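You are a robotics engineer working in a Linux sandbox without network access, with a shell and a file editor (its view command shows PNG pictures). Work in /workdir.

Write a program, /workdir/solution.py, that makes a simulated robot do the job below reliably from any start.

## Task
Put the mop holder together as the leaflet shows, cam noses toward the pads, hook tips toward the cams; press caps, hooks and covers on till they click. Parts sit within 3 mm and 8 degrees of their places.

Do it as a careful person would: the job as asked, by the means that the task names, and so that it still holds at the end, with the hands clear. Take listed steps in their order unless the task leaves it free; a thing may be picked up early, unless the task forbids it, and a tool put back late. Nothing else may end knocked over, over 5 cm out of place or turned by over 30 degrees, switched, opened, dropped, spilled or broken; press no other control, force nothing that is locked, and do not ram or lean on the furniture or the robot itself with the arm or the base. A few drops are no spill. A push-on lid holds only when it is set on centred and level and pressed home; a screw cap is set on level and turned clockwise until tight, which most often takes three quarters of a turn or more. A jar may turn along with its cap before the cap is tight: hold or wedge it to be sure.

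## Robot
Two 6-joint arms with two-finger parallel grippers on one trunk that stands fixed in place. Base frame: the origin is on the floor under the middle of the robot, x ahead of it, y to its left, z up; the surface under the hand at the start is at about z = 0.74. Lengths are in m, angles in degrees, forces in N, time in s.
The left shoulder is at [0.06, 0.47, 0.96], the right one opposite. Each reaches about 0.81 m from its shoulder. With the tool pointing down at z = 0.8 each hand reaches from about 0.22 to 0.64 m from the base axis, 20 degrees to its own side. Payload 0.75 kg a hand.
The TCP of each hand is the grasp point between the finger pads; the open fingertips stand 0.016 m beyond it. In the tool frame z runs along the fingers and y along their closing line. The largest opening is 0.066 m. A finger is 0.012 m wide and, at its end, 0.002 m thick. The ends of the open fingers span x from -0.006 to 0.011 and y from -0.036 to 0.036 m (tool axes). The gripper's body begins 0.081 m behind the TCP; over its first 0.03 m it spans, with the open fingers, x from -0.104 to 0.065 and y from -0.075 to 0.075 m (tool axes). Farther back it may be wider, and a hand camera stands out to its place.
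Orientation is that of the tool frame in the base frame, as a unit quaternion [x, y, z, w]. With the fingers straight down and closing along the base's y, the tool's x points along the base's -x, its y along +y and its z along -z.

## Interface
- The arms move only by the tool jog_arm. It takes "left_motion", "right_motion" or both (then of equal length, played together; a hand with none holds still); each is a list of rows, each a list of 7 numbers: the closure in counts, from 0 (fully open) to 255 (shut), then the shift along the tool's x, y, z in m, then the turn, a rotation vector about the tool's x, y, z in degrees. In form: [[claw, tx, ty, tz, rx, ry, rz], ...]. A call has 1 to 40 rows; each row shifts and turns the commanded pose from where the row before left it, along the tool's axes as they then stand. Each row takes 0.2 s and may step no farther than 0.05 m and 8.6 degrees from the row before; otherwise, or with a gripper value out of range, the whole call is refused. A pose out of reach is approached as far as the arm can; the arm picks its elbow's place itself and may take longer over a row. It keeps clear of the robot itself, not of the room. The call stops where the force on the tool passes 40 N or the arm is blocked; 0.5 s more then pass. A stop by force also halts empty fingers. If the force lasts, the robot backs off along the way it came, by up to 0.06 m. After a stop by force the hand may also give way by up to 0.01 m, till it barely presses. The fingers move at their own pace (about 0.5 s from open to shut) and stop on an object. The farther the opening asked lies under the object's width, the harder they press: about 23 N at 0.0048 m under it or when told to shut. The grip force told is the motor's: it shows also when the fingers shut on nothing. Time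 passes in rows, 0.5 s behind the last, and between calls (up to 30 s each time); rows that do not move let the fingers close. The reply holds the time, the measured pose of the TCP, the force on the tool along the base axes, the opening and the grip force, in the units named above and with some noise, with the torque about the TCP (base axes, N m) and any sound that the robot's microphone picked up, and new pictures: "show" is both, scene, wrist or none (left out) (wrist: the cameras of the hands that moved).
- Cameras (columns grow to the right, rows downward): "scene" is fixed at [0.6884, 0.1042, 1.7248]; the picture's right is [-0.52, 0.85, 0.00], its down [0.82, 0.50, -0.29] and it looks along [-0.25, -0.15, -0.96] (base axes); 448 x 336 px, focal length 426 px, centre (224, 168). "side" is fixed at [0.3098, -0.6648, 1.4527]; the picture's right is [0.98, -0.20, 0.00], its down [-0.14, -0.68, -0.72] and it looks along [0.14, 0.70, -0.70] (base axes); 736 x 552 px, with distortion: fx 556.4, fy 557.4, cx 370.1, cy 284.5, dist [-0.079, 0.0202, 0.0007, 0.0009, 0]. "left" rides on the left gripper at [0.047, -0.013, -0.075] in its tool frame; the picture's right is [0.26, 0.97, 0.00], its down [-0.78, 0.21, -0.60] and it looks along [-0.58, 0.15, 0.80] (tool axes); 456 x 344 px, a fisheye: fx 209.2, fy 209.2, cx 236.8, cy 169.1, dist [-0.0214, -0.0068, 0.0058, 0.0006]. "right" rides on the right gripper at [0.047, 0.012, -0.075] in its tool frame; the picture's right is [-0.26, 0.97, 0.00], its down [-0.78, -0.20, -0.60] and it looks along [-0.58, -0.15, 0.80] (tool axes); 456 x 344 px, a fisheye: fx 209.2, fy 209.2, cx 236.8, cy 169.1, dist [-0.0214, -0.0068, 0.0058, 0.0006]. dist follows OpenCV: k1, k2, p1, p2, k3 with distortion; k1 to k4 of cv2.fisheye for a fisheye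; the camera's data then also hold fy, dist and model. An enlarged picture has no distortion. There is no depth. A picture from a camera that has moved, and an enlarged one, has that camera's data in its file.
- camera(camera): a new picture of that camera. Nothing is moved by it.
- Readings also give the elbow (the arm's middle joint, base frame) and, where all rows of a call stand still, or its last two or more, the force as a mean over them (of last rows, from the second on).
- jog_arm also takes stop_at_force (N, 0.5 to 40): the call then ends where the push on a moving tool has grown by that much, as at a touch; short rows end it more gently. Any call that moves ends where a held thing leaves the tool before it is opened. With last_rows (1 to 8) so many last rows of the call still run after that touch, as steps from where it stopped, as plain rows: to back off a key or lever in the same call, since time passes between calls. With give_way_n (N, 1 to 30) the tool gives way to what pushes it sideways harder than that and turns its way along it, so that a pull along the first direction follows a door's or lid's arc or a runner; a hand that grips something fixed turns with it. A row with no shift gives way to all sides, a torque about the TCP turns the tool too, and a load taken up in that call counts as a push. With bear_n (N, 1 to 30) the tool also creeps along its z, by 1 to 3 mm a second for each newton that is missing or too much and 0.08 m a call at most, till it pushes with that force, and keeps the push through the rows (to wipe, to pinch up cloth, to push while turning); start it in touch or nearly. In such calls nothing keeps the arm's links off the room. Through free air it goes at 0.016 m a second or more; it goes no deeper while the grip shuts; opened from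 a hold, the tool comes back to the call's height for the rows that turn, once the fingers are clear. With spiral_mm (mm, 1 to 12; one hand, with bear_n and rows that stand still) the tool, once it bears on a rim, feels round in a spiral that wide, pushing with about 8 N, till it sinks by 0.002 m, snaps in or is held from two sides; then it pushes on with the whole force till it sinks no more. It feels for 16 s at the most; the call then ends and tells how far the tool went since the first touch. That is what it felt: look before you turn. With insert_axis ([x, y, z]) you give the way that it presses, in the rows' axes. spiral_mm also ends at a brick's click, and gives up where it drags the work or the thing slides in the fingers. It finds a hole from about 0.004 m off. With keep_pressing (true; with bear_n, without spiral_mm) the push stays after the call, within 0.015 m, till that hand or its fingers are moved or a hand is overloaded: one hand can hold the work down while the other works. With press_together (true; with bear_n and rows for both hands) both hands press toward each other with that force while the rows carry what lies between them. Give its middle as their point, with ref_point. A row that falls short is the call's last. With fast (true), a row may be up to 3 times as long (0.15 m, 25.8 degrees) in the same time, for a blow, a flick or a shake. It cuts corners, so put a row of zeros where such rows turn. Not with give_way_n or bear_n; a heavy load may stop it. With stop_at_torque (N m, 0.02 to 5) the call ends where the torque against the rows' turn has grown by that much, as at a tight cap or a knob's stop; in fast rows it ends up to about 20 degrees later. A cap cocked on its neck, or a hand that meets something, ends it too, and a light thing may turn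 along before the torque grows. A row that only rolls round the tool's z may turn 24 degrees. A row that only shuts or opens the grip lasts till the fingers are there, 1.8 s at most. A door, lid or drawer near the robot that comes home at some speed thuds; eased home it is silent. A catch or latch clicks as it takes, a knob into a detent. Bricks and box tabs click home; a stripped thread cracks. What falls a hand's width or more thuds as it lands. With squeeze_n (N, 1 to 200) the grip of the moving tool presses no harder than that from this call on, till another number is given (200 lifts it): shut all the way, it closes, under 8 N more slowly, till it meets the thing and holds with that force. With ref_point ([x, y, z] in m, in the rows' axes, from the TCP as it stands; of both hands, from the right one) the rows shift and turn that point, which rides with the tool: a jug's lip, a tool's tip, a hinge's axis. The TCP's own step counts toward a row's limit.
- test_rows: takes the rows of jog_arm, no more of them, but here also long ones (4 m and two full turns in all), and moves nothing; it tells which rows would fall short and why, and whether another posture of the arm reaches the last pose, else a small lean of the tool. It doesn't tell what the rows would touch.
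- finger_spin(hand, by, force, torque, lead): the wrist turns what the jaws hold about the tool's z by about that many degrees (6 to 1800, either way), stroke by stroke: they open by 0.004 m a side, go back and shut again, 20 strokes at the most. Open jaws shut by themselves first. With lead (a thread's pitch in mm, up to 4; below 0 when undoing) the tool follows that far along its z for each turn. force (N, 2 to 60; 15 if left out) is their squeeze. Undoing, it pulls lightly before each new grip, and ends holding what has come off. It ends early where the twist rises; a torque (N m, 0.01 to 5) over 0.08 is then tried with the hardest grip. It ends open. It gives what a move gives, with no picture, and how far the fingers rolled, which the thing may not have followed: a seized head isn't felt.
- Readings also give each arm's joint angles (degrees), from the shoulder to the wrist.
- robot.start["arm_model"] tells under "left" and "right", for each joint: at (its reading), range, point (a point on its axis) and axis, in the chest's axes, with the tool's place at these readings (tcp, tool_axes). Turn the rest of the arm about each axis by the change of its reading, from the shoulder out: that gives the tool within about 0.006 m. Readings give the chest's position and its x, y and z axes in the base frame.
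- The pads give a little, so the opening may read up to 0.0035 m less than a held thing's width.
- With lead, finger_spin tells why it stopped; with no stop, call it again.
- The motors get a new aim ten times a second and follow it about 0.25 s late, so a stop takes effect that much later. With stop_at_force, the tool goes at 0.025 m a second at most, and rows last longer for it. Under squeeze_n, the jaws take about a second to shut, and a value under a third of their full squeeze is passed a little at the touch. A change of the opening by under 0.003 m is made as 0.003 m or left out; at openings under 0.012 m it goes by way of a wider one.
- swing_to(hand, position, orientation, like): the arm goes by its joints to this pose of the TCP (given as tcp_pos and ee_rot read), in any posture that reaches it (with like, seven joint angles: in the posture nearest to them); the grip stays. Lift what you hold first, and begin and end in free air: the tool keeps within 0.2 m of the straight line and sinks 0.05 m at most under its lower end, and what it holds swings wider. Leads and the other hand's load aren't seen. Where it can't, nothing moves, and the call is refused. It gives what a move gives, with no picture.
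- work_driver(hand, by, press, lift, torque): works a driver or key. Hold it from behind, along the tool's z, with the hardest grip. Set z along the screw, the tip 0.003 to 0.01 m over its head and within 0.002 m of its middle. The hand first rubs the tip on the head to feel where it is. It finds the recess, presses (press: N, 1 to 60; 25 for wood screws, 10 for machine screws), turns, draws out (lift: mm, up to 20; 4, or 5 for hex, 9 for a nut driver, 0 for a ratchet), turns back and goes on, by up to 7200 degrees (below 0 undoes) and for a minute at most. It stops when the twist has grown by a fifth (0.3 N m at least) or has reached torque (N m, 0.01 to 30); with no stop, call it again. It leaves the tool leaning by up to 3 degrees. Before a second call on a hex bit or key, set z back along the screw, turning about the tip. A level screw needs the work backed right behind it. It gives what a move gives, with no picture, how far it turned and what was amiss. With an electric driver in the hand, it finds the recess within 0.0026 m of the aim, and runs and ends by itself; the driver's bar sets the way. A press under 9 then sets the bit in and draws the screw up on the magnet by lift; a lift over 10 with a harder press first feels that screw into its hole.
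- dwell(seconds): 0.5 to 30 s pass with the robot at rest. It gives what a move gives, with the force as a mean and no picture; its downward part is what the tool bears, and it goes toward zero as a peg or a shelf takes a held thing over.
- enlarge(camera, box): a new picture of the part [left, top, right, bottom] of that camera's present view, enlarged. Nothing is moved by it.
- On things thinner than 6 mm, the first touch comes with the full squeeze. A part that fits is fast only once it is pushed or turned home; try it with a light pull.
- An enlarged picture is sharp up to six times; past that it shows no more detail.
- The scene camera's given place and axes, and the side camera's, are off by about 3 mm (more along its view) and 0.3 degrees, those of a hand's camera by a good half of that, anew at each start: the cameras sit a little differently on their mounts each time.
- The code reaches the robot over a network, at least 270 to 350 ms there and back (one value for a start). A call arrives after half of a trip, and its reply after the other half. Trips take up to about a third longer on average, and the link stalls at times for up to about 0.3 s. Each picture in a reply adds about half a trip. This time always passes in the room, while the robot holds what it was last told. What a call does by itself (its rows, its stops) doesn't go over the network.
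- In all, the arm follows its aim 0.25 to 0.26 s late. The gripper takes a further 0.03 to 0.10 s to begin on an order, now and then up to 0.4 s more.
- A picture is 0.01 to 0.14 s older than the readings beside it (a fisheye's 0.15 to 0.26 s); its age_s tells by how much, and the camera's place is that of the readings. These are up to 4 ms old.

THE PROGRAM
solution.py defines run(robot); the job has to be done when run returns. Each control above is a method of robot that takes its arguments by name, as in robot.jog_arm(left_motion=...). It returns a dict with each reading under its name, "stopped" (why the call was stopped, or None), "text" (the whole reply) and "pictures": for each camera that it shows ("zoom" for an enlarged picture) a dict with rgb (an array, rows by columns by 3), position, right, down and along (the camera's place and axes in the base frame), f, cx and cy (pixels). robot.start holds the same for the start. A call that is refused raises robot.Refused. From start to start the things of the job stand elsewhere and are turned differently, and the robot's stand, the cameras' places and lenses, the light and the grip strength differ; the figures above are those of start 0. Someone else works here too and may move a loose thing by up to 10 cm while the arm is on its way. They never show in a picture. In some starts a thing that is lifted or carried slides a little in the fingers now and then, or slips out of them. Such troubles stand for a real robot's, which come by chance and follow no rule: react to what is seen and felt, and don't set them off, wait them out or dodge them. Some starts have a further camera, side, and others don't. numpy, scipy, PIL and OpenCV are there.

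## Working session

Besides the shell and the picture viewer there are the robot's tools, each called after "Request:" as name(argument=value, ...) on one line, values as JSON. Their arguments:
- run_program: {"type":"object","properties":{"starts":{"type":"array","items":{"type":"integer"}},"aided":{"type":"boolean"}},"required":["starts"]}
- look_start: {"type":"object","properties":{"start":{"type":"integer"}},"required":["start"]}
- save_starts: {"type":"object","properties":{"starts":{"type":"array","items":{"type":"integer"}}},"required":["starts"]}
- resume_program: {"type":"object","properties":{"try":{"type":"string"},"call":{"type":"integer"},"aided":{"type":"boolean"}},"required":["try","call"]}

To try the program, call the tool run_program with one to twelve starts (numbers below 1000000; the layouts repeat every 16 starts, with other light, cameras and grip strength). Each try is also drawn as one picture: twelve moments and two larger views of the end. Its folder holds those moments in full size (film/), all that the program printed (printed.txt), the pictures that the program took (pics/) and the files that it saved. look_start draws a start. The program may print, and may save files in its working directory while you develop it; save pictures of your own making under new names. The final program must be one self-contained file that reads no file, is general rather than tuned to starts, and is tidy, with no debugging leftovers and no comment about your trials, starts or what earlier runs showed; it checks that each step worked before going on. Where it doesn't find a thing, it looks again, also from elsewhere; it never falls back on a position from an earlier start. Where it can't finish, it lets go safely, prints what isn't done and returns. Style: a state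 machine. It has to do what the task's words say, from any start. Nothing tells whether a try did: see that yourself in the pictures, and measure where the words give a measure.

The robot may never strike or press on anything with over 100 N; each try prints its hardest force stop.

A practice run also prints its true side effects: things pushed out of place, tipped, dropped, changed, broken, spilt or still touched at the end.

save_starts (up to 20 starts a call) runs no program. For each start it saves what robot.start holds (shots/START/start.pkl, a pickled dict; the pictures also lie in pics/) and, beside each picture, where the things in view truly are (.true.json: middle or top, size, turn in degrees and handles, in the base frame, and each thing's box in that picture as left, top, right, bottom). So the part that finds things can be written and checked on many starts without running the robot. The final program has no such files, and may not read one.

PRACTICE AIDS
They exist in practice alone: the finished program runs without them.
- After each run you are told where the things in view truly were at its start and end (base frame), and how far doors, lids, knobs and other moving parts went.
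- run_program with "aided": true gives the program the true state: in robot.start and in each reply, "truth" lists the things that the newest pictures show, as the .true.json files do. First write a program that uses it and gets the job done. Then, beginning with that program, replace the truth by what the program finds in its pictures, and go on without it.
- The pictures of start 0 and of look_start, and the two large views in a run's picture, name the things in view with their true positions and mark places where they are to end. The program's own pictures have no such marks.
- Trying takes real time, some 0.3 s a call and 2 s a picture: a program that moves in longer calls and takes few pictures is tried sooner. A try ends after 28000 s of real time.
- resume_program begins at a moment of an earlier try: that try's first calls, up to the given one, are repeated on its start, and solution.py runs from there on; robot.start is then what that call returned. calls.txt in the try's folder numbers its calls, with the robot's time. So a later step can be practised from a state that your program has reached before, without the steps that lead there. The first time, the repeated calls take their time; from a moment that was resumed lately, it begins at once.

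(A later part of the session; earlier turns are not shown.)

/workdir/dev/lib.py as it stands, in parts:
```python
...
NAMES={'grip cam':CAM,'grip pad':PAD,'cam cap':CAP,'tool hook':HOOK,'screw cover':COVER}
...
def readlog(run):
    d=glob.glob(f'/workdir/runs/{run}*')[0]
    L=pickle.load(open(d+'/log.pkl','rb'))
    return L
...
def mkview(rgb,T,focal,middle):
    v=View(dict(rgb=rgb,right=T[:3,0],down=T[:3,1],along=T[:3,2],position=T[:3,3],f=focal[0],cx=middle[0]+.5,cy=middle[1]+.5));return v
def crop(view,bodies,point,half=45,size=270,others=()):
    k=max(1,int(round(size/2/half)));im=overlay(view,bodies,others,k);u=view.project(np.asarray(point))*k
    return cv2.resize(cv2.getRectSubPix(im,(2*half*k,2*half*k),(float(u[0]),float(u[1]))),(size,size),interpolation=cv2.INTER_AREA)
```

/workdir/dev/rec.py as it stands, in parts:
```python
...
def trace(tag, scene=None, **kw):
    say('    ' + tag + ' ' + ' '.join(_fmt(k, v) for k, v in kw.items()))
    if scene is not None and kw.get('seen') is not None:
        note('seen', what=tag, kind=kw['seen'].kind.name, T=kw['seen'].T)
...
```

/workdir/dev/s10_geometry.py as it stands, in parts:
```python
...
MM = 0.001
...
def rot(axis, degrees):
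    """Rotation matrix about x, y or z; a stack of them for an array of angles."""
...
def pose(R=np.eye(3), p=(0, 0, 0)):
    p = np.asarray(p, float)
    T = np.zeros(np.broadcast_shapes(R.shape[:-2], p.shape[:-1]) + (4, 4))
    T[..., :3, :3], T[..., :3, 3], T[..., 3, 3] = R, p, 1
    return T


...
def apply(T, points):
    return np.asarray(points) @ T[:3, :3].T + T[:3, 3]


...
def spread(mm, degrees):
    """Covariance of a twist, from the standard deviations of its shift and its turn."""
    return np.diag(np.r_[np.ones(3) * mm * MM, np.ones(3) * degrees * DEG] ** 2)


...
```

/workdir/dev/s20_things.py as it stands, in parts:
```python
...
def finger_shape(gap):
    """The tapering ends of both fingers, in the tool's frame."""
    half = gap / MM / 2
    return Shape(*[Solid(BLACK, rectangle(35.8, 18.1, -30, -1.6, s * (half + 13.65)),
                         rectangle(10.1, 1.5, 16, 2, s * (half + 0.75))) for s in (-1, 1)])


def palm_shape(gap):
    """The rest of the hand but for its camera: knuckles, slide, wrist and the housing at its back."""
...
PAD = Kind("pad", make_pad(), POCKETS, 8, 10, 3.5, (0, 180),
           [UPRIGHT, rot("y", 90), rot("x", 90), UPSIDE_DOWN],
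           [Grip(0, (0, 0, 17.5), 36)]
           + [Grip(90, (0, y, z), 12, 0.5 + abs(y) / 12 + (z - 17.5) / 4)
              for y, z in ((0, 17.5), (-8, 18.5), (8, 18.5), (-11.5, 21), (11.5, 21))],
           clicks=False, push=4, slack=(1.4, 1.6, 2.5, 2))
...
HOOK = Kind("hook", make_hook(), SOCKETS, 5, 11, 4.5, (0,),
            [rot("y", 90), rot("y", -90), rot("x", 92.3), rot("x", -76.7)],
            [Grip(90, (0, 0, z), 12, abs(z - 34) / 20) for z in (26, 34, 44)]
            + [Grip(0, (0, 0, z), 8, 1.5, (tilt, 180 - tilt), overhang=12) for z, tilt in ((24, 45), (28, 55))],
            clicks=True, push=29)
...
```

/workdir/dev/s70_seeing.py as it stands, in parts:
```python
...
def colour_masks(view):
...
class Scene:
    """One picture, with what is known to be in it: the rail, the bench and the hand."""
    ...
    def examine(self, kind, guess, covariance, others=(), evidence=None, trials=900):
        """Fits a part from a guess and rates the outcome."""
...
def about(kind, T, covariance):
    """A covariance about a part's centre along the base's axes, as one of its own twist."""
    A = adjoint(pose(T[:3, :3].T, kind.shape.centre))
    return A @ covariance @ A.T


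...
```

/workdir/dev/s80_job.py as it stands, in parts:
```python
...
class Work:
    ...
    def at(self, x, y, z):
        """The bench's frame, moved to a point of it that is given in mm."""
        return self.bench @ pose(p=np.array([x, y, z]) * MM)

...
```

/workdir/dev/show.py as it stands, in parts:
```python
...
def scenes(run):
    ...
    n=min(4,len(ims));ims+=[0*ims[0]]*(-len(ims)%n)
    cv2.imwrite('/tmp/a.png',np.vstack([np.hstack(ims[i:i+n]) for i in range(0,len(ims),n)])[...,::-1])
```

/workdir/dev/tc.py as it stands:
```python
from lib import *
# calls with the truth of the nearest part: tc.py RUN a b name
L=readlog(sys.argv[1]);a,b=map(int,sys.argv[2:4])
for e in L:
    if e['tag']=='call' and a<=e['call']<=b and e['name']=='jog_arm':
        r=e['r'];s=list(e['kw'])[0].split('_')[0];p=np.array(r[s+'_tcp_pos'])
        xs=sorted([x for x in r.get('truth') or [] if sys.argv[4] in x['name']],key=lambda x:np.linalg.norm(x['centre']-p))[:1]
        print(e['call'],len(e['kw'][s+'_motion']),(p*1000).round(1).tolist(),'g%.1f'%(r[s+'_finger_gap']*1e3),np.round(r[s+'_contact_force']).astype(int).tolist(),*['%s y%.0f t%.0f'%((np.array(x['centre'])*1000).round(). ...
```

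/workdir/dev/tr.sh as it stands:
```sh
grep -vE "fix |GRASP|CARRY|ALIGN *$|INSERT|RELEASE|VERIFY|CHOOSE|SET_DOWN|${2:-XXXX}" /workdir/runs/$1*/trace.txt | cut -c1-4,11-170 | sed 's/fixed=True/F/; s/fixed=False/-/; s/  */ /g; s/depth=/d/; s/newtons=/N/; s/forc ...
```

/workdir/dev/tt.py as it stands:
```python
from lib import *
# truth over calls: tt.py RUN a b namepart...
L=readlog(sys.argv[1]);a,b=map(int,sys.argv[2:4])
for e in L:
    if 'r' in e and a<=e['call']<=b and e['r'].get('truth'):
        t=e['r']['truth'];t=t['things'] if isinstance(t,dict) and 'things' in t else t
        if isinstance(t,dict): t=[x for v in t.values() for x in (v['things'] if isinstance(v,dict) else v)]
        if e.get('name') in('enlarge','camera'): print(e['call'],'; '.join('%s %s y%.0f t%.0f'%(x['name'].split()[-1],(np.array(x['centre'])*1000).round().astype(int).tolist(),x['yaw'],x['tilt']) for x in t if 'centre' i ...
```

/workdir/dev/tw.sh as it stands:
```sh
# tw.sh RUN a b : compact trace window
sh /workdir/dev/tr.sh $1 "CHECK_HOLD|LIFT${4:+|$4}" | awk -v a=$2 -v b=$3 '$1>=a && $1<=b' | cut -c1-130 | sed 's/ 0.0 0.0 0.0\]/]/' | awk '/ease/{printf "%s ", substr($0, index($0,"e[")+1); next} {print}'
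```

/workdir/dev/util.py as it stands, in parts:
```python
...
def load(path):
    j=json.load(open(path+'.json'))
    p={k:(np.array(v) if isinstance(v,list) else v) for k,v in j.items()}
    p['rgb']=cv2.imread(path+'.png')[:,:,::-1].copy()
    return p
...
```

```bash
cd /workdir/dev; cat > ev.sh <<'E'
# ev.sh RUN a b : events only
awk -v a=${2:-0} -v b=${3:-9999} '$1>=a && $1<=b' /workdir/runs/$1*/trace.txt | grep -E "APPROACH|DROP|MAKE_ROOM|REFIND|BAD|TURN|MISS|STOPPED|rail |PRESS${4:+|$4}" | grep -v "induced" | cut -c1-4,11-150 | sed 's/  */ /g; s/\. / /g; s/\.\]/]/g; s/ q\[.*//; s/APPROACH/A/; s/STOPOVER/S/; s/kind=//; s/ at / /' | awk '{k=$0; sub(/^ *[0-9]+ /,"",k); if(k==p){n++} else {if(n)printf "(x%d)",n+1; n=0; printf "|%s", $0}; p=k} END{if(n)printf "(x%d)",n+1; print ""}'
E
for s in 64 66 67 76; do echo "== $s"; sh ev.sh 021_start$s; done
```

```text
== 64
| 40 A cap [-114 72 7] -> -120 S left c14.0 w21 tilt 25>25| 67 A cam [-279 -113 11] -> -20 left c11.2 w28 tilt 35>35| 104 A cam [-238 -30 11] -> 80 S left c10.3 w28 tilt 0>0| 131 A cam [ -30 -160 12] -> 80 right c5.3 w28 tilt 5>5| 172 A cam [-300 -47 12] -> -120 left c6.4 w28 tilt -15>-15| 212 A pad [ 116 -108 14] -> -67 left c12.5 w12 tilt 40>40| 248 A pad [129 75 14] -> 33 right c5.8 w36 tilt 15>15| 287 A pad [228 81 14] -> 133 right c5.2 w36 tilt -0>0| 302 DROP pad| 307 A pad [173 48 22] -> 133 right c5.9 w12 tilt -2>10| 321 DROP pad| 326 MAKE_ROOM (x5)
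== 66
| 40 A pad [-45 75 14] -> -67 S right c30.7 w36 tilt 55>55| 67 A cam [-240 -59 11] -> -20 S left c15.8 w28 tilt 5>5| 84 DROP cam| 89 A cam [-232 -63 12] -> -20 S left c15.9 w28 tilt 5>5| 116 A cam [ -50 -160 12] -> -20 right c10.8 w28 tilt 40>40| 150 MISS | 173 A cam [-298 104 11] -> -120 S left c15.1 w28 tilt 25>25| 191 DROP cam| 196 A cam [-282 76 11] -> -120 S left c14.2 w28 tilt 20>20| 223 A cam [-140 -110 12] -> -120 left c8.4 w28 tilt 30>30| 251 MISS | 274 A cam [-399 -71 11] -> 80 S left c13.9 w28 tilt -15>-15| 288 DROP cam| 293 A cam [ -92 -147 12] -> 80 right c6.6 w28 tilt 20>20| 311 DROP cam| 316 A cam [ 25 -64 14] -> 80 S right c31.5 w39 tilt -30>60| 330 DROP cam| 335 A cam [ 7 -140 13] -> 80 right c9.9 w39 tilt 15>15| 373 A pad [ -50 -100 14] -> -67 left c14.7 w12 tilt -45>-45| 412 BAD SEAT | 412 A pad [-67 15 21] -> -67 left c17.6 w12 tilt -48>-50| 426 A pad [-67 14 21] -> -67 left c17.9 w12 tilt 48>50| 429 A pad [ 203 -184 14] -> 33 right c7.7 w12 tilt -25>-25| 466 BAD SEAT | 466 A pad [33 14 23] -> 33 right c8.5 w12 tilt 30>30| 469 A pad [234 -13 14] -> 133 right c5.6 w36 tilt 10>10| 514 A cap [-360 -124 7] -> -20 S left c12.7 w21 tilt -0>0| 538 A cap [-100 -140 7] -> -20 right c7.7 w21 tilt 30>30| 578 A cap [-265 28 6] -> 80 S left c10.7 w21 tilt 5>5| 607 A cap [ -50 -150 7] -> 80 right c5.6 w21 tilt 15>15| 648 A cap [-412 43 7] -> -120 left c8.2 w21 tilt 25>25| 697 A hook [180 -95 33] -> -120 S right c16.0 w12 tilt -45>32| 723 A hook [-100 -140 5] -> -120 left c8.5 w12 tilt -47>30| 764 A hook [240 -95 33] -> -20 right c8.1 w12 tilt 25>25| 804 A hook [301 -93 32] -> 80 right c5.1 w12 tilt 5>5| 841 A cover [ 73 -129 9] -> -167 left c10.8 w58 tilt 39>40| 881 PRESS | 900 A cover [-234 124 7] -> 167 S left c14.1 w25 tilt 35>35| 927 A cover [ 0 -140 7] ->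 167 right c6.1 w58 tilt 0>0| 947 REFIND_RAIL 
== 67
| 40 A pad [104 81 14] -> -67 S left c19.6 w12 tilt -45>-45| 43 A pad [104 81 13] -> -67 S left c20.2 w12 tilt -48>-50| 57 DROP pad| 62 A cam [-324 107 12] -> 80 left c9.1 w28 tilt 30>30| 99 A cam [-242 29 12] -> -20 left c5.9 w28 tilt -10>-10| 127 MISS (x2)| 164 A cam [-259 115 12] -> -120 left c5.5 w28 tilt -5>-5| 194 MISS | 216 A pad [ 135 -141 15] -> 133 right c8.5 w36 tilt -30>-30| 255 A pad [ 56 -86 17] -> 33 left c6.8 w36 tilt 25>25| 261 A pad [308 102 14] -> 33 S right c12.2 w36 tilt 15>15| 291 A pad [ 90 -140 14] -> 33 left c6.8 w36 tilt 25>25| 329 A pad [ 56 -87 15] -> -67 S left c24.7 w36 tilt 5>5| 332 A pad [ 56 -86 13] -> -67 left c5.1 w36 tilt -0>0| 370 BAD SEAT | 376 A pad [-64 13 23] -> -67 left c5.3 w36 tilt -5>5| 382 MAKE_ROOM | 382 A hook [240 -95 33] -> -120 S left c29.2 w8 tilt 55>-35| 409 A pad [242 -98 32] -> -67 S right c18.1 w12 tilt -15>60| 415 A pad [304 -98 33] -> -67 S right c28.8 w12 tilt -53>-25| 418 MAKE_ROOM | 422 A pad [-51 11 28] -> -67 S left c24.5 w36 tilt -2>50| 427 A pad [-60 13 26] -> -67 left c9.5 w36 tilt -48>35| 430 A pad [-58 15 25] -> -67 left c8.0 w36 tilt -1>40
== 76
| 40 A cam [-256 77 12] -> 80 S left c10.2 w28 tilt 0>0| 54 DROP cam| 59 A cam [-324 -24 11] -> 80 S left c10.2 w28 tilt 0>0| 84 A cam [-100 -110 12] -> 80 right c5.2 w28 tilt 0>0| 125 A cam [-342 99 11] -> -20 S left c10.3 w28 tilt -0>0| 141 DROP cam| 146 A cam [-297 61 12] -> -20 S left c10.2 w28 tilt 0>0| 170 A cam [-100 -110 12] -> -20 right c5.1 w28 tilt 0>0| 211 A cam [-211 13 16] -> -120 S right c24.0 w39 tilt 54>-35| 214 A cam [-212 15 13] -> -120 S right c27.9 w39 tilt 50>-40| 229 DROP cam| 234 MAKE_ROOM (x5)
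```

```bash
cd /workdir/dev; cat > at.py <<'E'
from show import *
# at.py RUN:call:x,y,z ... crops round a point of the rail's frame
ims=[];C={}
for a in sys.argv[1:]:
    run,c,p=a.split(':');S=C.setdefault(run,None) or scenes(run);C[run]=S;e=S[int(c)];v=e['view'];v.rgb=255*(v.rgb/255)**0.7
    ims.append(crop(v,[],apply(e['rail'],np.array(eval(p))*MM),int(os.environ.get('H',60)),230));cv2.putText(ims[-1],run[-2:]+'@'+c,(3,14),0,.5,(255,255,0))
n=min(4,len(ims));ims+=[0*ims[0]]*(-len(ims)%n)
cv2.imwrite('/tmp/a.png',np.vstack([np.hstack(ims[i:i+n]) for i in range(0,len(ims),n)])[...,::-1])
E
for s in "64 321" "76 229"; do set -- $s; awk -v a=$2 '$1>=a' ../runs/021_start$1/trace.txt | grep saw | head -4 | cut -c1-150; done; sh tw.sh 021_start67 355 436 "ease| at e|held" | cut -c1-150;  python3 at.py 021_start64:326:156,23,21 021_start76:234:-145,-68,12 021_start67:370:-67,14,20 021_start67:382:-67,14,20 021_start67:415:242,-98,32 021_start66:947:167,0,30 021_start66:950:0,0,0 021_start63:0:0 2>&1 | tail -1;  python3 at.py 021_start64:326:156,23,21 021_start76:234:-145,-68,12 021_start67:370:-67,14,20 021_start67:382:-67,14,20
```

```text
 326  512s     saw parts=[('pad', 156, 24, 19)]
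 330  520s     saw parts=[('pad', 156, 23, 21), ('cap', -11, -109, 7), ('hook', 299, -95, 36), ('hook', 239, -94, 33), ('hook', 179, -94, 34), ('cover
 333  527s     saw parts=[('pad', 157, 24, 14), ('cap', -11, -109, 7), ('hook', 299, -95, 35), ('hook', 239, -94, 33), ('hook', 179, -94, 33), ('cover
 336  533s     saw parts=[('pad', 156, 25, 14), ('cap', -11, -109, 7), ('hook', 300, -94, 33), ('hook', 238, -95, 36), ('hook', 179, -94, 33), ('cover
 234  358s     saw parts=[('cam', -145, -67, 12), ('cap', -198, -194, 7), ('cap', -394, -115, 7), ('cap', -266, -47, 7), ('cover', -320, -150, 7)]
 238  368s     saw parts=[('cam', -145, -68, 12), ('pad', 288, -43, 14), ('pad', 160, 82, 14), ('hook', 299, -94, 33), ('hook', 239, -94, 33), ('hook'
 241  374s     saw parts=[('cam', -142, -69, 12), ('pad', 160, 82, 14), ('pad', 288, -43, 14), ('hook', 298, -94, 35), ('hook', 239, -94, 33), ('hook'
 244  381s     saw parts=[('cam', -141, -69, 12), ('pad', 289, -43, 14), ('pad', 160, 82, 14), ('hook', 298, -95, 35), ('hook', 239, -94, 33), ('hook'
 360 in e[0.5 0.4 -0.1 -0.3 -2.1 -0.3]
 361 push N4 height=1.6 f[5.9 -2.7 12.7]
 367 review kind=pad o0.80 s0.60 v0.95 misfit=[0.6 1.0 0.9 0.0] rival=0.01
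 367 INSPECT 
 370 review kind=cam o0.94 s1.00 v0.90 misfit=[0.2 0.1 0.3 0.1] rival=00
 370 review kind=cam o0.93 s1.00 v0.90 misfit=[0.3 0.1 0.3 0.3] rival=01
 370 review kind=pad o0.61 s0.17 v0.92 misfit=[1.3 1.3 10.4 5.3] rival=0.06
 370 BAD SEAT 
 376 review kind=cam o0.93 s1.00 v0.90 misfit=[0.3 0.6 0.4 0.8] rival=01
 376 review kind=pad o0.84 s0.87 v0.86 misfit=[0.1 0.2 0.4 0.1] rival=0.01
 376 review kind=pad o0.84 s0.94 v0.88 misfit=[0.2 0.1 0.3 0.0] rival=01
 376 APPROACH pad at [-64 13 23.] -> -67 left c5.3 w36 tilt -5>5 q[ 34 53 57 -1 68 -54.]
 382 saw parts=[('pad', -60, 14, 23)]
 382 hover o0.89 s0.72 v0.99 c[10.4 3.2 26.9 5.7 -148.3 5.2] F
 382 MAKE_ROOM 
 382 APPROACH hook at [240 -95 33.] -> -120 STOPOVER left c29.2 w8 tilt 55>-35 q[ 64 49 79 -44 67 -52.]
 385 saw parts=[('hook', 240, -94, 35)]
 385 hover o0.68 s0.68 v0.61 c[0.1 0.9 1.4 0.7 -0.7 0.3] -
 394 grip g7.0 width=8.0
 406 down e[-0.1 -0.9 0.3 -0.6 0.0 0.4]
 409 APPROACH pad at [242 -98 32.] -> -67 STOPOVER right c18.1 w12 tilt -15>60 q[ 72 60 68 -84 53 116.]
 415 saw parts=[('hook', 301, -94, 35)]
 415 APPROACH pad at [304 -98 33.] -> -67 STOPOVER right c28.8 w12 tilt -53>-25 q[ 57 52 65 -18 88 -30.]
 418 saw parts=[('hook', 300, -95, 31)]
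 418 MAKE_ROOM 
 418 SEARCH 
 422 saw parts=[('pad', -51, 11, 28), ('pad', 304, -97, 31), ('hook', -10, -129, 6), ('hook', -24, -153, 5), ('hook', 300, -95, 36
 422 APPROACH pad at [-51 11 28.] -> -67 STOPOVER left c24.5 w36 tilt -2>50 q[ 36 49 89 69 48 -118.]
 427 saw parts=[('pad', -60, 13, 26)]
 427 hover o0.89 s0.54 v1.00 c[-2.0 1.3 20.2 2.9 134.5 10.2] F
 427 APPROACH pad at [-60 13 26.] -> -67 left c9.5 w36 tilt -48>35 q[ 24 48 77 39 51 -91.]
 430 saw parts=[('pad', -58, 15, 25)]
 430 hover o0.90 s0.78 v1.00 c[-12.2 1.6 20.8 2.1 124.4 -1.1] F
 430 APPROACH pad at [-58 15 25.] -> -67 left c8.0 w36 tilt -1>40 q[ 22 48 78 46 52 -98.]
 433 saw parts=[('pad', -64, 12, 35)]
 433 hover o0.86 s0.65 v1.00 c[-8.3 11.4 16.9 80.1 -26.2 14.5] F
KeyError: 950
```

View /tmp/a.png

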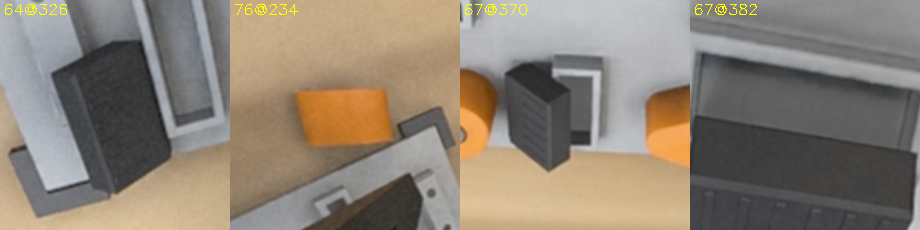

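```bash
cd /workdir/dev; python3 tc.py 021_start67 358 366 pad; python3 tt.py 021_start67 360 372 pad;  python3 - <<'E'
from lib import *
L=readlog('021_start67')
for e in L:
    if e['tag']=='call' and 366<=e['call']<=370: print(e['call'],e['r'].get('clock'),e['r'].get('left_tcp_pos'),[(x['centre'],x['yaw'],x['tilt']) for x in e['r']['truth'] if x['name']=='grip pad'][:1])
E
python3 tt.py 021_start67 382 420 hook | cut -c1-120; python3 tc.py 021_start67 394 399 hook
```

```text
358 1 [524.6, 168.2, 799.7] g33.8 [-9, 5, 1] [528, 169, 788] y90 t166
359 1 [525.3, 167.4, 797.4] g33.8 [-10, 5, 2] [528, 169, 786] y90 t167
360 1 [526.2, 167.2, 795.3] g33.8 [-9, 6, 2] [529, 168, 784] y90 t167
361 3 [526.1, 168.0, 793.6] g33.8 [6, -3, 13] [529, 169, 782] y90 t167
362 2 [526.1, 167.9, 793.6] g33.8 [5, -4, 5] [529, 169, 782] y90 t167
363 1 [524.3, 170.0, 791.1] g49.8 [2, -1, 2] [529, 147, 770] y-90 t47
364 2 [525.3, 169.4, 804.3] g49.8 [2, -1, -5] [529, 147, 770] y-90 t47
365 5 [525.8, 169.3, 840.5] g49.8 [2, -1, -5] [529, 147, 770] y-90 t47
366 1 [527.2, 168.7, 845.2] g65.8 [-1, 1, -3] [529, 147, 770] y-90 t47
367 pad [529, 147, 770] y-90 t47; pad [528, -38, 771] y-90 t0; pad [528, 62, 771] y90 t0
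370 pad [529, 147, 770] y-90 t47; pad [528, -38, 771] y-90 t0; pad [528, 62, 771] y90 t0
366 588.6 [0.5272, 0.1687, 0.8452] [([0.529, 0.147, 0.77], -90.0, 47)]
367 None None [([0.529, 0.147, 0.77], -90.0, 47)]
368 595.1 [0.3835, 0.1825, 0.9168] [([0.529, 0.147, 0.77], -90.0, 47)]
369 596.3 [0.3838, 0.1798, 0.9218] [([0.529, 0.147, 0.77], -90.0, 47)]
370 None None [([0.529, 0.147, 0.77], -90.0, 47)]
382 hook [420, -85, 782] y-90 t0; hook [420, -145, 782] y-90 t0; hook [420, -205, 782] y-90 t0
385 hook [420, -85, 782] y-90 t0; hook [420, -145, 782] y-90 t0; hook [420, -205, 782] y-90 t0
396 hook [422, -86, 797] y-89 t21; hook [419, -143, 798] y-89 t3; hook [420, -205, 782] y-90 t0
400 hook [389, 103, 836] y-115 t87; hook [388, 106, 778] y-112 t88; hook [420, -205, 782] y-90 t0
415 hook [361, 119, 755] y-72 t90; hook [385, 105, 755] y-35 t90; hook [420, -205, 782] y-90 t0
418 hook [361, 119, 755] y-72 t90; hook [385, 105, 755] y-35 t90; hook [420, -205, 782] y-90 t0
394 1 [396.2, -144.7, 779.9] g7.0 [-8, 10, 4] [420, -145, 783] y-90 t1
395 3 [394.9, -142.4, 795.1] g7.0 [8, -12, -8] [419, -144, 798] y-89 t3
397 4 [395.7, -141.4, 850.9] g7.0 [2, -5, -6] [417, -143, 854] y-89 t3
398 25 [384.0, 92.5, 798.5] g7.0 [5, -10, -5] [389, 105, 782] y-114 t88
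399 1 [383.0, 93.6, 795.4] g7.0 [-2, 2, 3] [388, 106, 779] y-114 t88
```

```bash
cd /workdir/dev; grep saw ../runs/021_start67/trace.txt | head -4 | cut -c1-220; tail -8 ../runs/021_start66/trace.txt | cut -c1-140; cat > v6.py <<'E'
from show import *
ims=[]
for run,cs in(('021_start67',[422]),('021_start66',[947,None]),('020_start63',[661])):
  S=scenes(run)
  for c in cs:
    c=c or sorted(S)[-3];e=S[c];v=e['view'];im=v.rgb.copy()
    if c==422: m=colour_masks(v);im[m[PAD]]+=(70,0,0);im[m[HOOK]]+=(0,70,0);print(e['white'])
    ims.append(cv2.resize(np.clip(im,0,255).astype(np.uint8),(300,300),interpolation=cv2.INTER_AREA))
cv2.imwrite('/tmp/a.png',np.hstack(ims)[...,::-1])
E
python3 v6.py; python3 tt.py 021_start66 500 514 "p cam"| tail -1
```

```text
  18   34s     saw parts=[('pad', 136, -140, 14), ('pad', 104, 81, 14), ('pad', 304, -98, 33), ('pad', 242, -98, 32), ('hook', 299, -96, 35), ('hook', 240, -95, 33), ('hook', 179, -96, 36), ('cover', 98, -196, 8)]
  21   42s     saw parts=[('pad', 136, -141, 15), ('pad', 308, 102, 14), ('hook', 181, -95, 36), ('hook', 240, -95, 33), ('hook', 300, -95, 33), ('cover', 98, -196, 8)]
  37   75s     saw parts=[('cam', -242, 29, 12), ('cam', -259, 114, 12), ('cap', -337, -30, 7), ('cap', -241, -35, 7), ('cover', -90, -186, 7), ('cover', 99, -196, 7)]
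  40   81s     saw parts=[('cam', -259, 115, 12), ('cam', -242, 29, 12), ('cam', -324, 107, 12), ('cap', -378, -140, 7), ('cap', -241, -34, 7), ('cap', -337, -29, 7), ('cover', -90, -186, 8)]
 944 1460s CARRY 
 946 1466s CHECK_HOLD 
 947 1466s     held o0.93 s0.81 v1.00 cha=[-0.3 -0.0 -1.0 -0.4 -1.6 0.2] fixed=False chi=3.05
 947 1466s REFIND_RAIL 
 961 1494s     ease err=[-2.4 -0.5 -3.0 0.0 0.0 0.0]
 962 1495s     ease err=[-1.1 -0.1 -1.4 0.0 0.0 0.0]
 963 1496s     ease err=[0.7 -0.2 -0.5 0.0 0.0 0.0]
 964 1497s     down err=[0.8 0.4 0.3 0.2 -1.0 -0.5]
[0.95 0.99 1.06]
514 cam [580, -140, 769] y-90 t0; cam [581, -40, 769] y-88 t0; cam [582, 60, 769] y-91 t0
```

View /tmp/a.png

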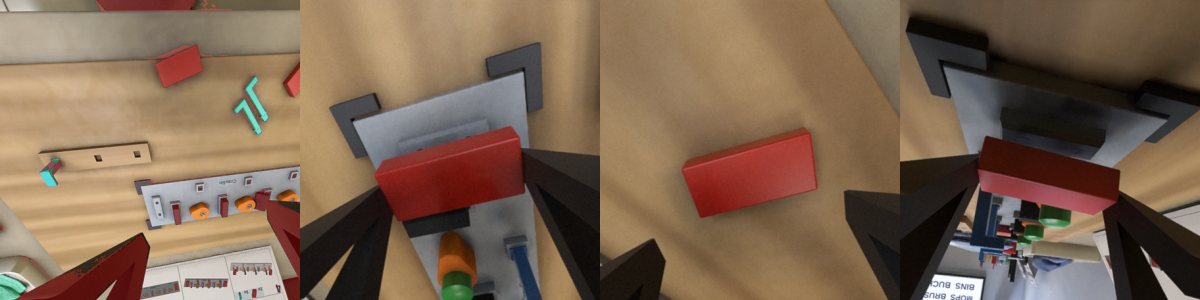

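```bash
cd /workdir/dev; cat > v7.py <<'E'
from show import *
D=[x for x in pickle.load(open('/tmp/pads.pkl','rb')) if x['what']=='hover']
for x in D: x['v']=mkview(x['rgb'],x['vT'],x['focal'],x['middle'])
S=scenes('021_start67')
for c in (261,332,335,344,348):
    if c in S:
        e=S[c]
        for k,T,w in e['seen']: D.append(dict(run='67',call=c,T=T,v=e['view'],hand=e['hand'],gap=e['gap'],rail=e['rail'],what=w))
print(sorted(S)[30:44])
F=pose(p=PAD.shape.centre)@pose(rot('x',180))@pose(p=-PAD.shape.centre);o=[];ims=[]
for x in D:
    hb=[(finger_shape(x['gap']),x['hand']),(palm_shape(x['gap']),x['hand'])];sc=Scene(x['v'],x['rail'],x['rail'],hb,True)
    a,b=(sc.examine(PAD,T,about(PAD,T,spread(2,1)),trials=400) for T in(x['T'],x['T']@F))
    o.append('%s@%d %.2f/%.2f'%(x['run'][-2:],x['call'],a.overlap-b.overlap,a.support-b.support))
    if x['run']=='67' or len(ims)<2:
        v=x['v'];v.rgb=255*(v.rgb/255)**0.5;ims.append(crop(v,[],a.centre,90,230))
print('; '.join(o));cv2.imwrite('/tmp/a.png',np.hstack(ims[:5])[...,::-1])
E
python3 v7.py
```

```text
[197, 200, 216, 223, 233, 238, 241, 255, 261, 267, 278, 282, 297, 307]
41@166 0.00/0.16; 41@193 0.00/0.23; 41@230 0.04/0.01; 41@234 -0.01/0.31; 41@268 0.02/0.14; 42@241 0.01/0.30; 42@278 -0.01/-0.01; 42@314 -0.00/0.28; 51@43 0.00/0.08; 51@233 -0.06/-0.12; 51@236 0.02/0.14; 51@277 -0.01/0.09; 51@313 -0.01/0.27; 51@339 0.00/0.23; 53@45 -0.01/0.29; 53@277 0.02/0.25; 53@319 -0.00/0.32; 53@352 0.01/0.24; 54@153 0.01/0.15; 54@239 -0.01/0.20; 54@290 0.01/0.32; 55@192 0.01/0.14; 55@229 0.00/0.18; 55@257 0.00/0.25; 55@309 0.00/0.12; 57@151 0.04/0.22; 57@188 -0.00/0.15; 57@231 -0.00/0.23; 58@269 0.03/0.28; 58@306 0.01/0.14; 58@341 -0.01/0.28; 59@288 -0.00/0.15; 59@323 -0.00/0.31; 59@357 0.01/0.09; 59@382 -0.00/0.06; 61@165 0.01/0.14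; 61@203 0.00/0.19; 61@230 -0.00/0.23; 61@267 0.00/0.29; 62@232 0.00/0.29; 62@266 0.01/0.04; 62@303 0.01/0.08; 63@186 -0.02/0.27; 63@222 -0.02/0.28; 63@260 0.01/0.13; 67@261 0.02/0.15; 67@332 -0.00/0.05; 67@335 0.00/0.03
```

View /tmp/a.png

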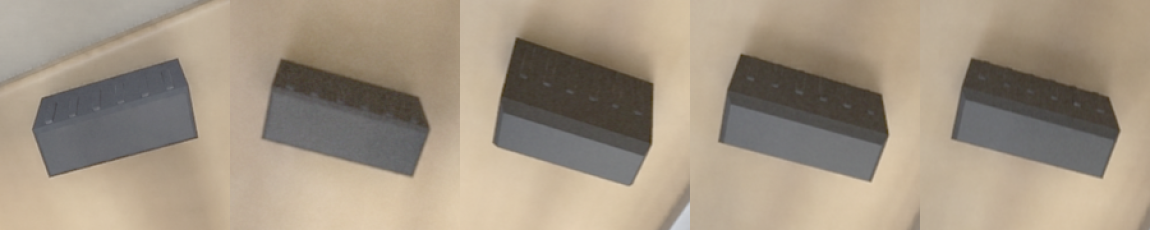

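```bash
cd /workdir/dev; cat > tilts.py <<'E'
from lib import *
for d in sorted(sum([glob.glob(f'/workdir/runs/{a}*') for a in sys.argv[1:]],[])):
    L=readlog(d.split('/')[-1]);last={}
    for e in L:
        now={}
        for x in (e.get('r') or {}).get('truth') or []:
            if x['name'] in NAMES: now.setdefault(x['name'],[]).append(int(x['tilt']))
        last.update({k:v for k,v in now.items() if len(v)>=len(NAMES[k].places)})
    print(d[-6:],{k:v for k,v in last.items() if max(v)>1},end='; ')
E
python3 tilts.py 020_start59 020_start55 021_start66 021_start7; ls -d ../runs/*start27 ../runs/*start43 2>/dev/null; cat > v8.py <<'E'
from show import *
F=pose(p=PAD.shape.centre)@pose(rot('x',180))@pose(p=-PAD.shape.centre);ims=[]
for run in sys.argv[1:]:
  for c,e in scenes(run).items():
    sc=None
    for k,T,w in e['seen']:
        if k is PAD and abs(T[2,2])<0.5:
            sc=Scene(e['view'],e['rail'],e['rail'],e['hb'],True)
            a,b=(sc.examine(PAD,X,about(PAD,X,spread(1,1)),trials=400) for X in(T,T@F))
            print(run,c,w,'%.2f %.2f | %.2f %.2f'%(a.overlap,a.support,b.overlap,b.support))
            v=e['view'];v.rgb=255*(v.rgb/255)**0.5;ims.append(crop(v,[(PAD.shape,a.T)],a.centre,90,230))
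cv2.imwrite('/tmp/a.png',np.hstack(ims[:5])[...,::-1])
E
python3 v8.py 020_start59 021_start70 021_start73; for s in 70 73; do sh ev.sh 021_start$s | grep -oE "DROP [a-z]+\|[^|]*\|[^|]*"; done
```

```text
tart55 {}; tart59 {}; tart66 {}; tart70 {}; tart73 {}; tart76 {'grip cam': [0, 0, 90]}; ../runs/006_start27
020_start59 357 hover 0.89 0.99 | 0.88 0.90
020_start59 367 held 0.95 0.79 | 0.95 0.80
020_start59 371 held 0.96 0.78 | 0.97 0.77
020_start59 382 hover 0.96 0.98 | 0.97 0.93
020_start59 392 held 0.90 0.93 | 0.95 0.49
DROP cam| 60 A cam [-301 78 11] -> 80 S left c12.3 w28 tilt 0>0| 87 A cam [ 20 -120 12] -> 80 right c7.2 w28 tilt 25>25
DROP cam| 216 A cam [-279 61 13] -> -120 left c5.4 w28 tilt -0>0| 254 A pad [ 94 -143 14] -> 33 left c8.7 w36 tilt 35>35
DROP cover| 702 A cover [-192 -138 9] -> 167 S left c11.1 w25 tilt 0>0| 727 A cover [ 40 -140 7] -> 167 right c6.1 w58 tilt 0>0
DROP cam| 59 A cam [-367 101 14] -> 80 S left c10.8 w28 tilt -0>0| 84 A cam [ -10 -110 12] -> 80 right c5.7 w28 tilt 15>15
DROP cam| 183 A cam [-85 -97 13] -> -120 left c5.1 w28 tilt -0>0| 218 A pad [408 -53 14] -> -67 S right c10.2 w36 tilt 0>0
DROP pad| 306 A pad [ 80 -23 32] -> 33 left c6.8 w12 tilt 20>20| 324 DROP pad
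DROP pad| 349 A pad [125 13 20] -> 133 right c12.5 w36 tilt -4>55| 355 A pad [ 186 -140 15] -> 133 right c6.3 w12 tilt 15>15
```

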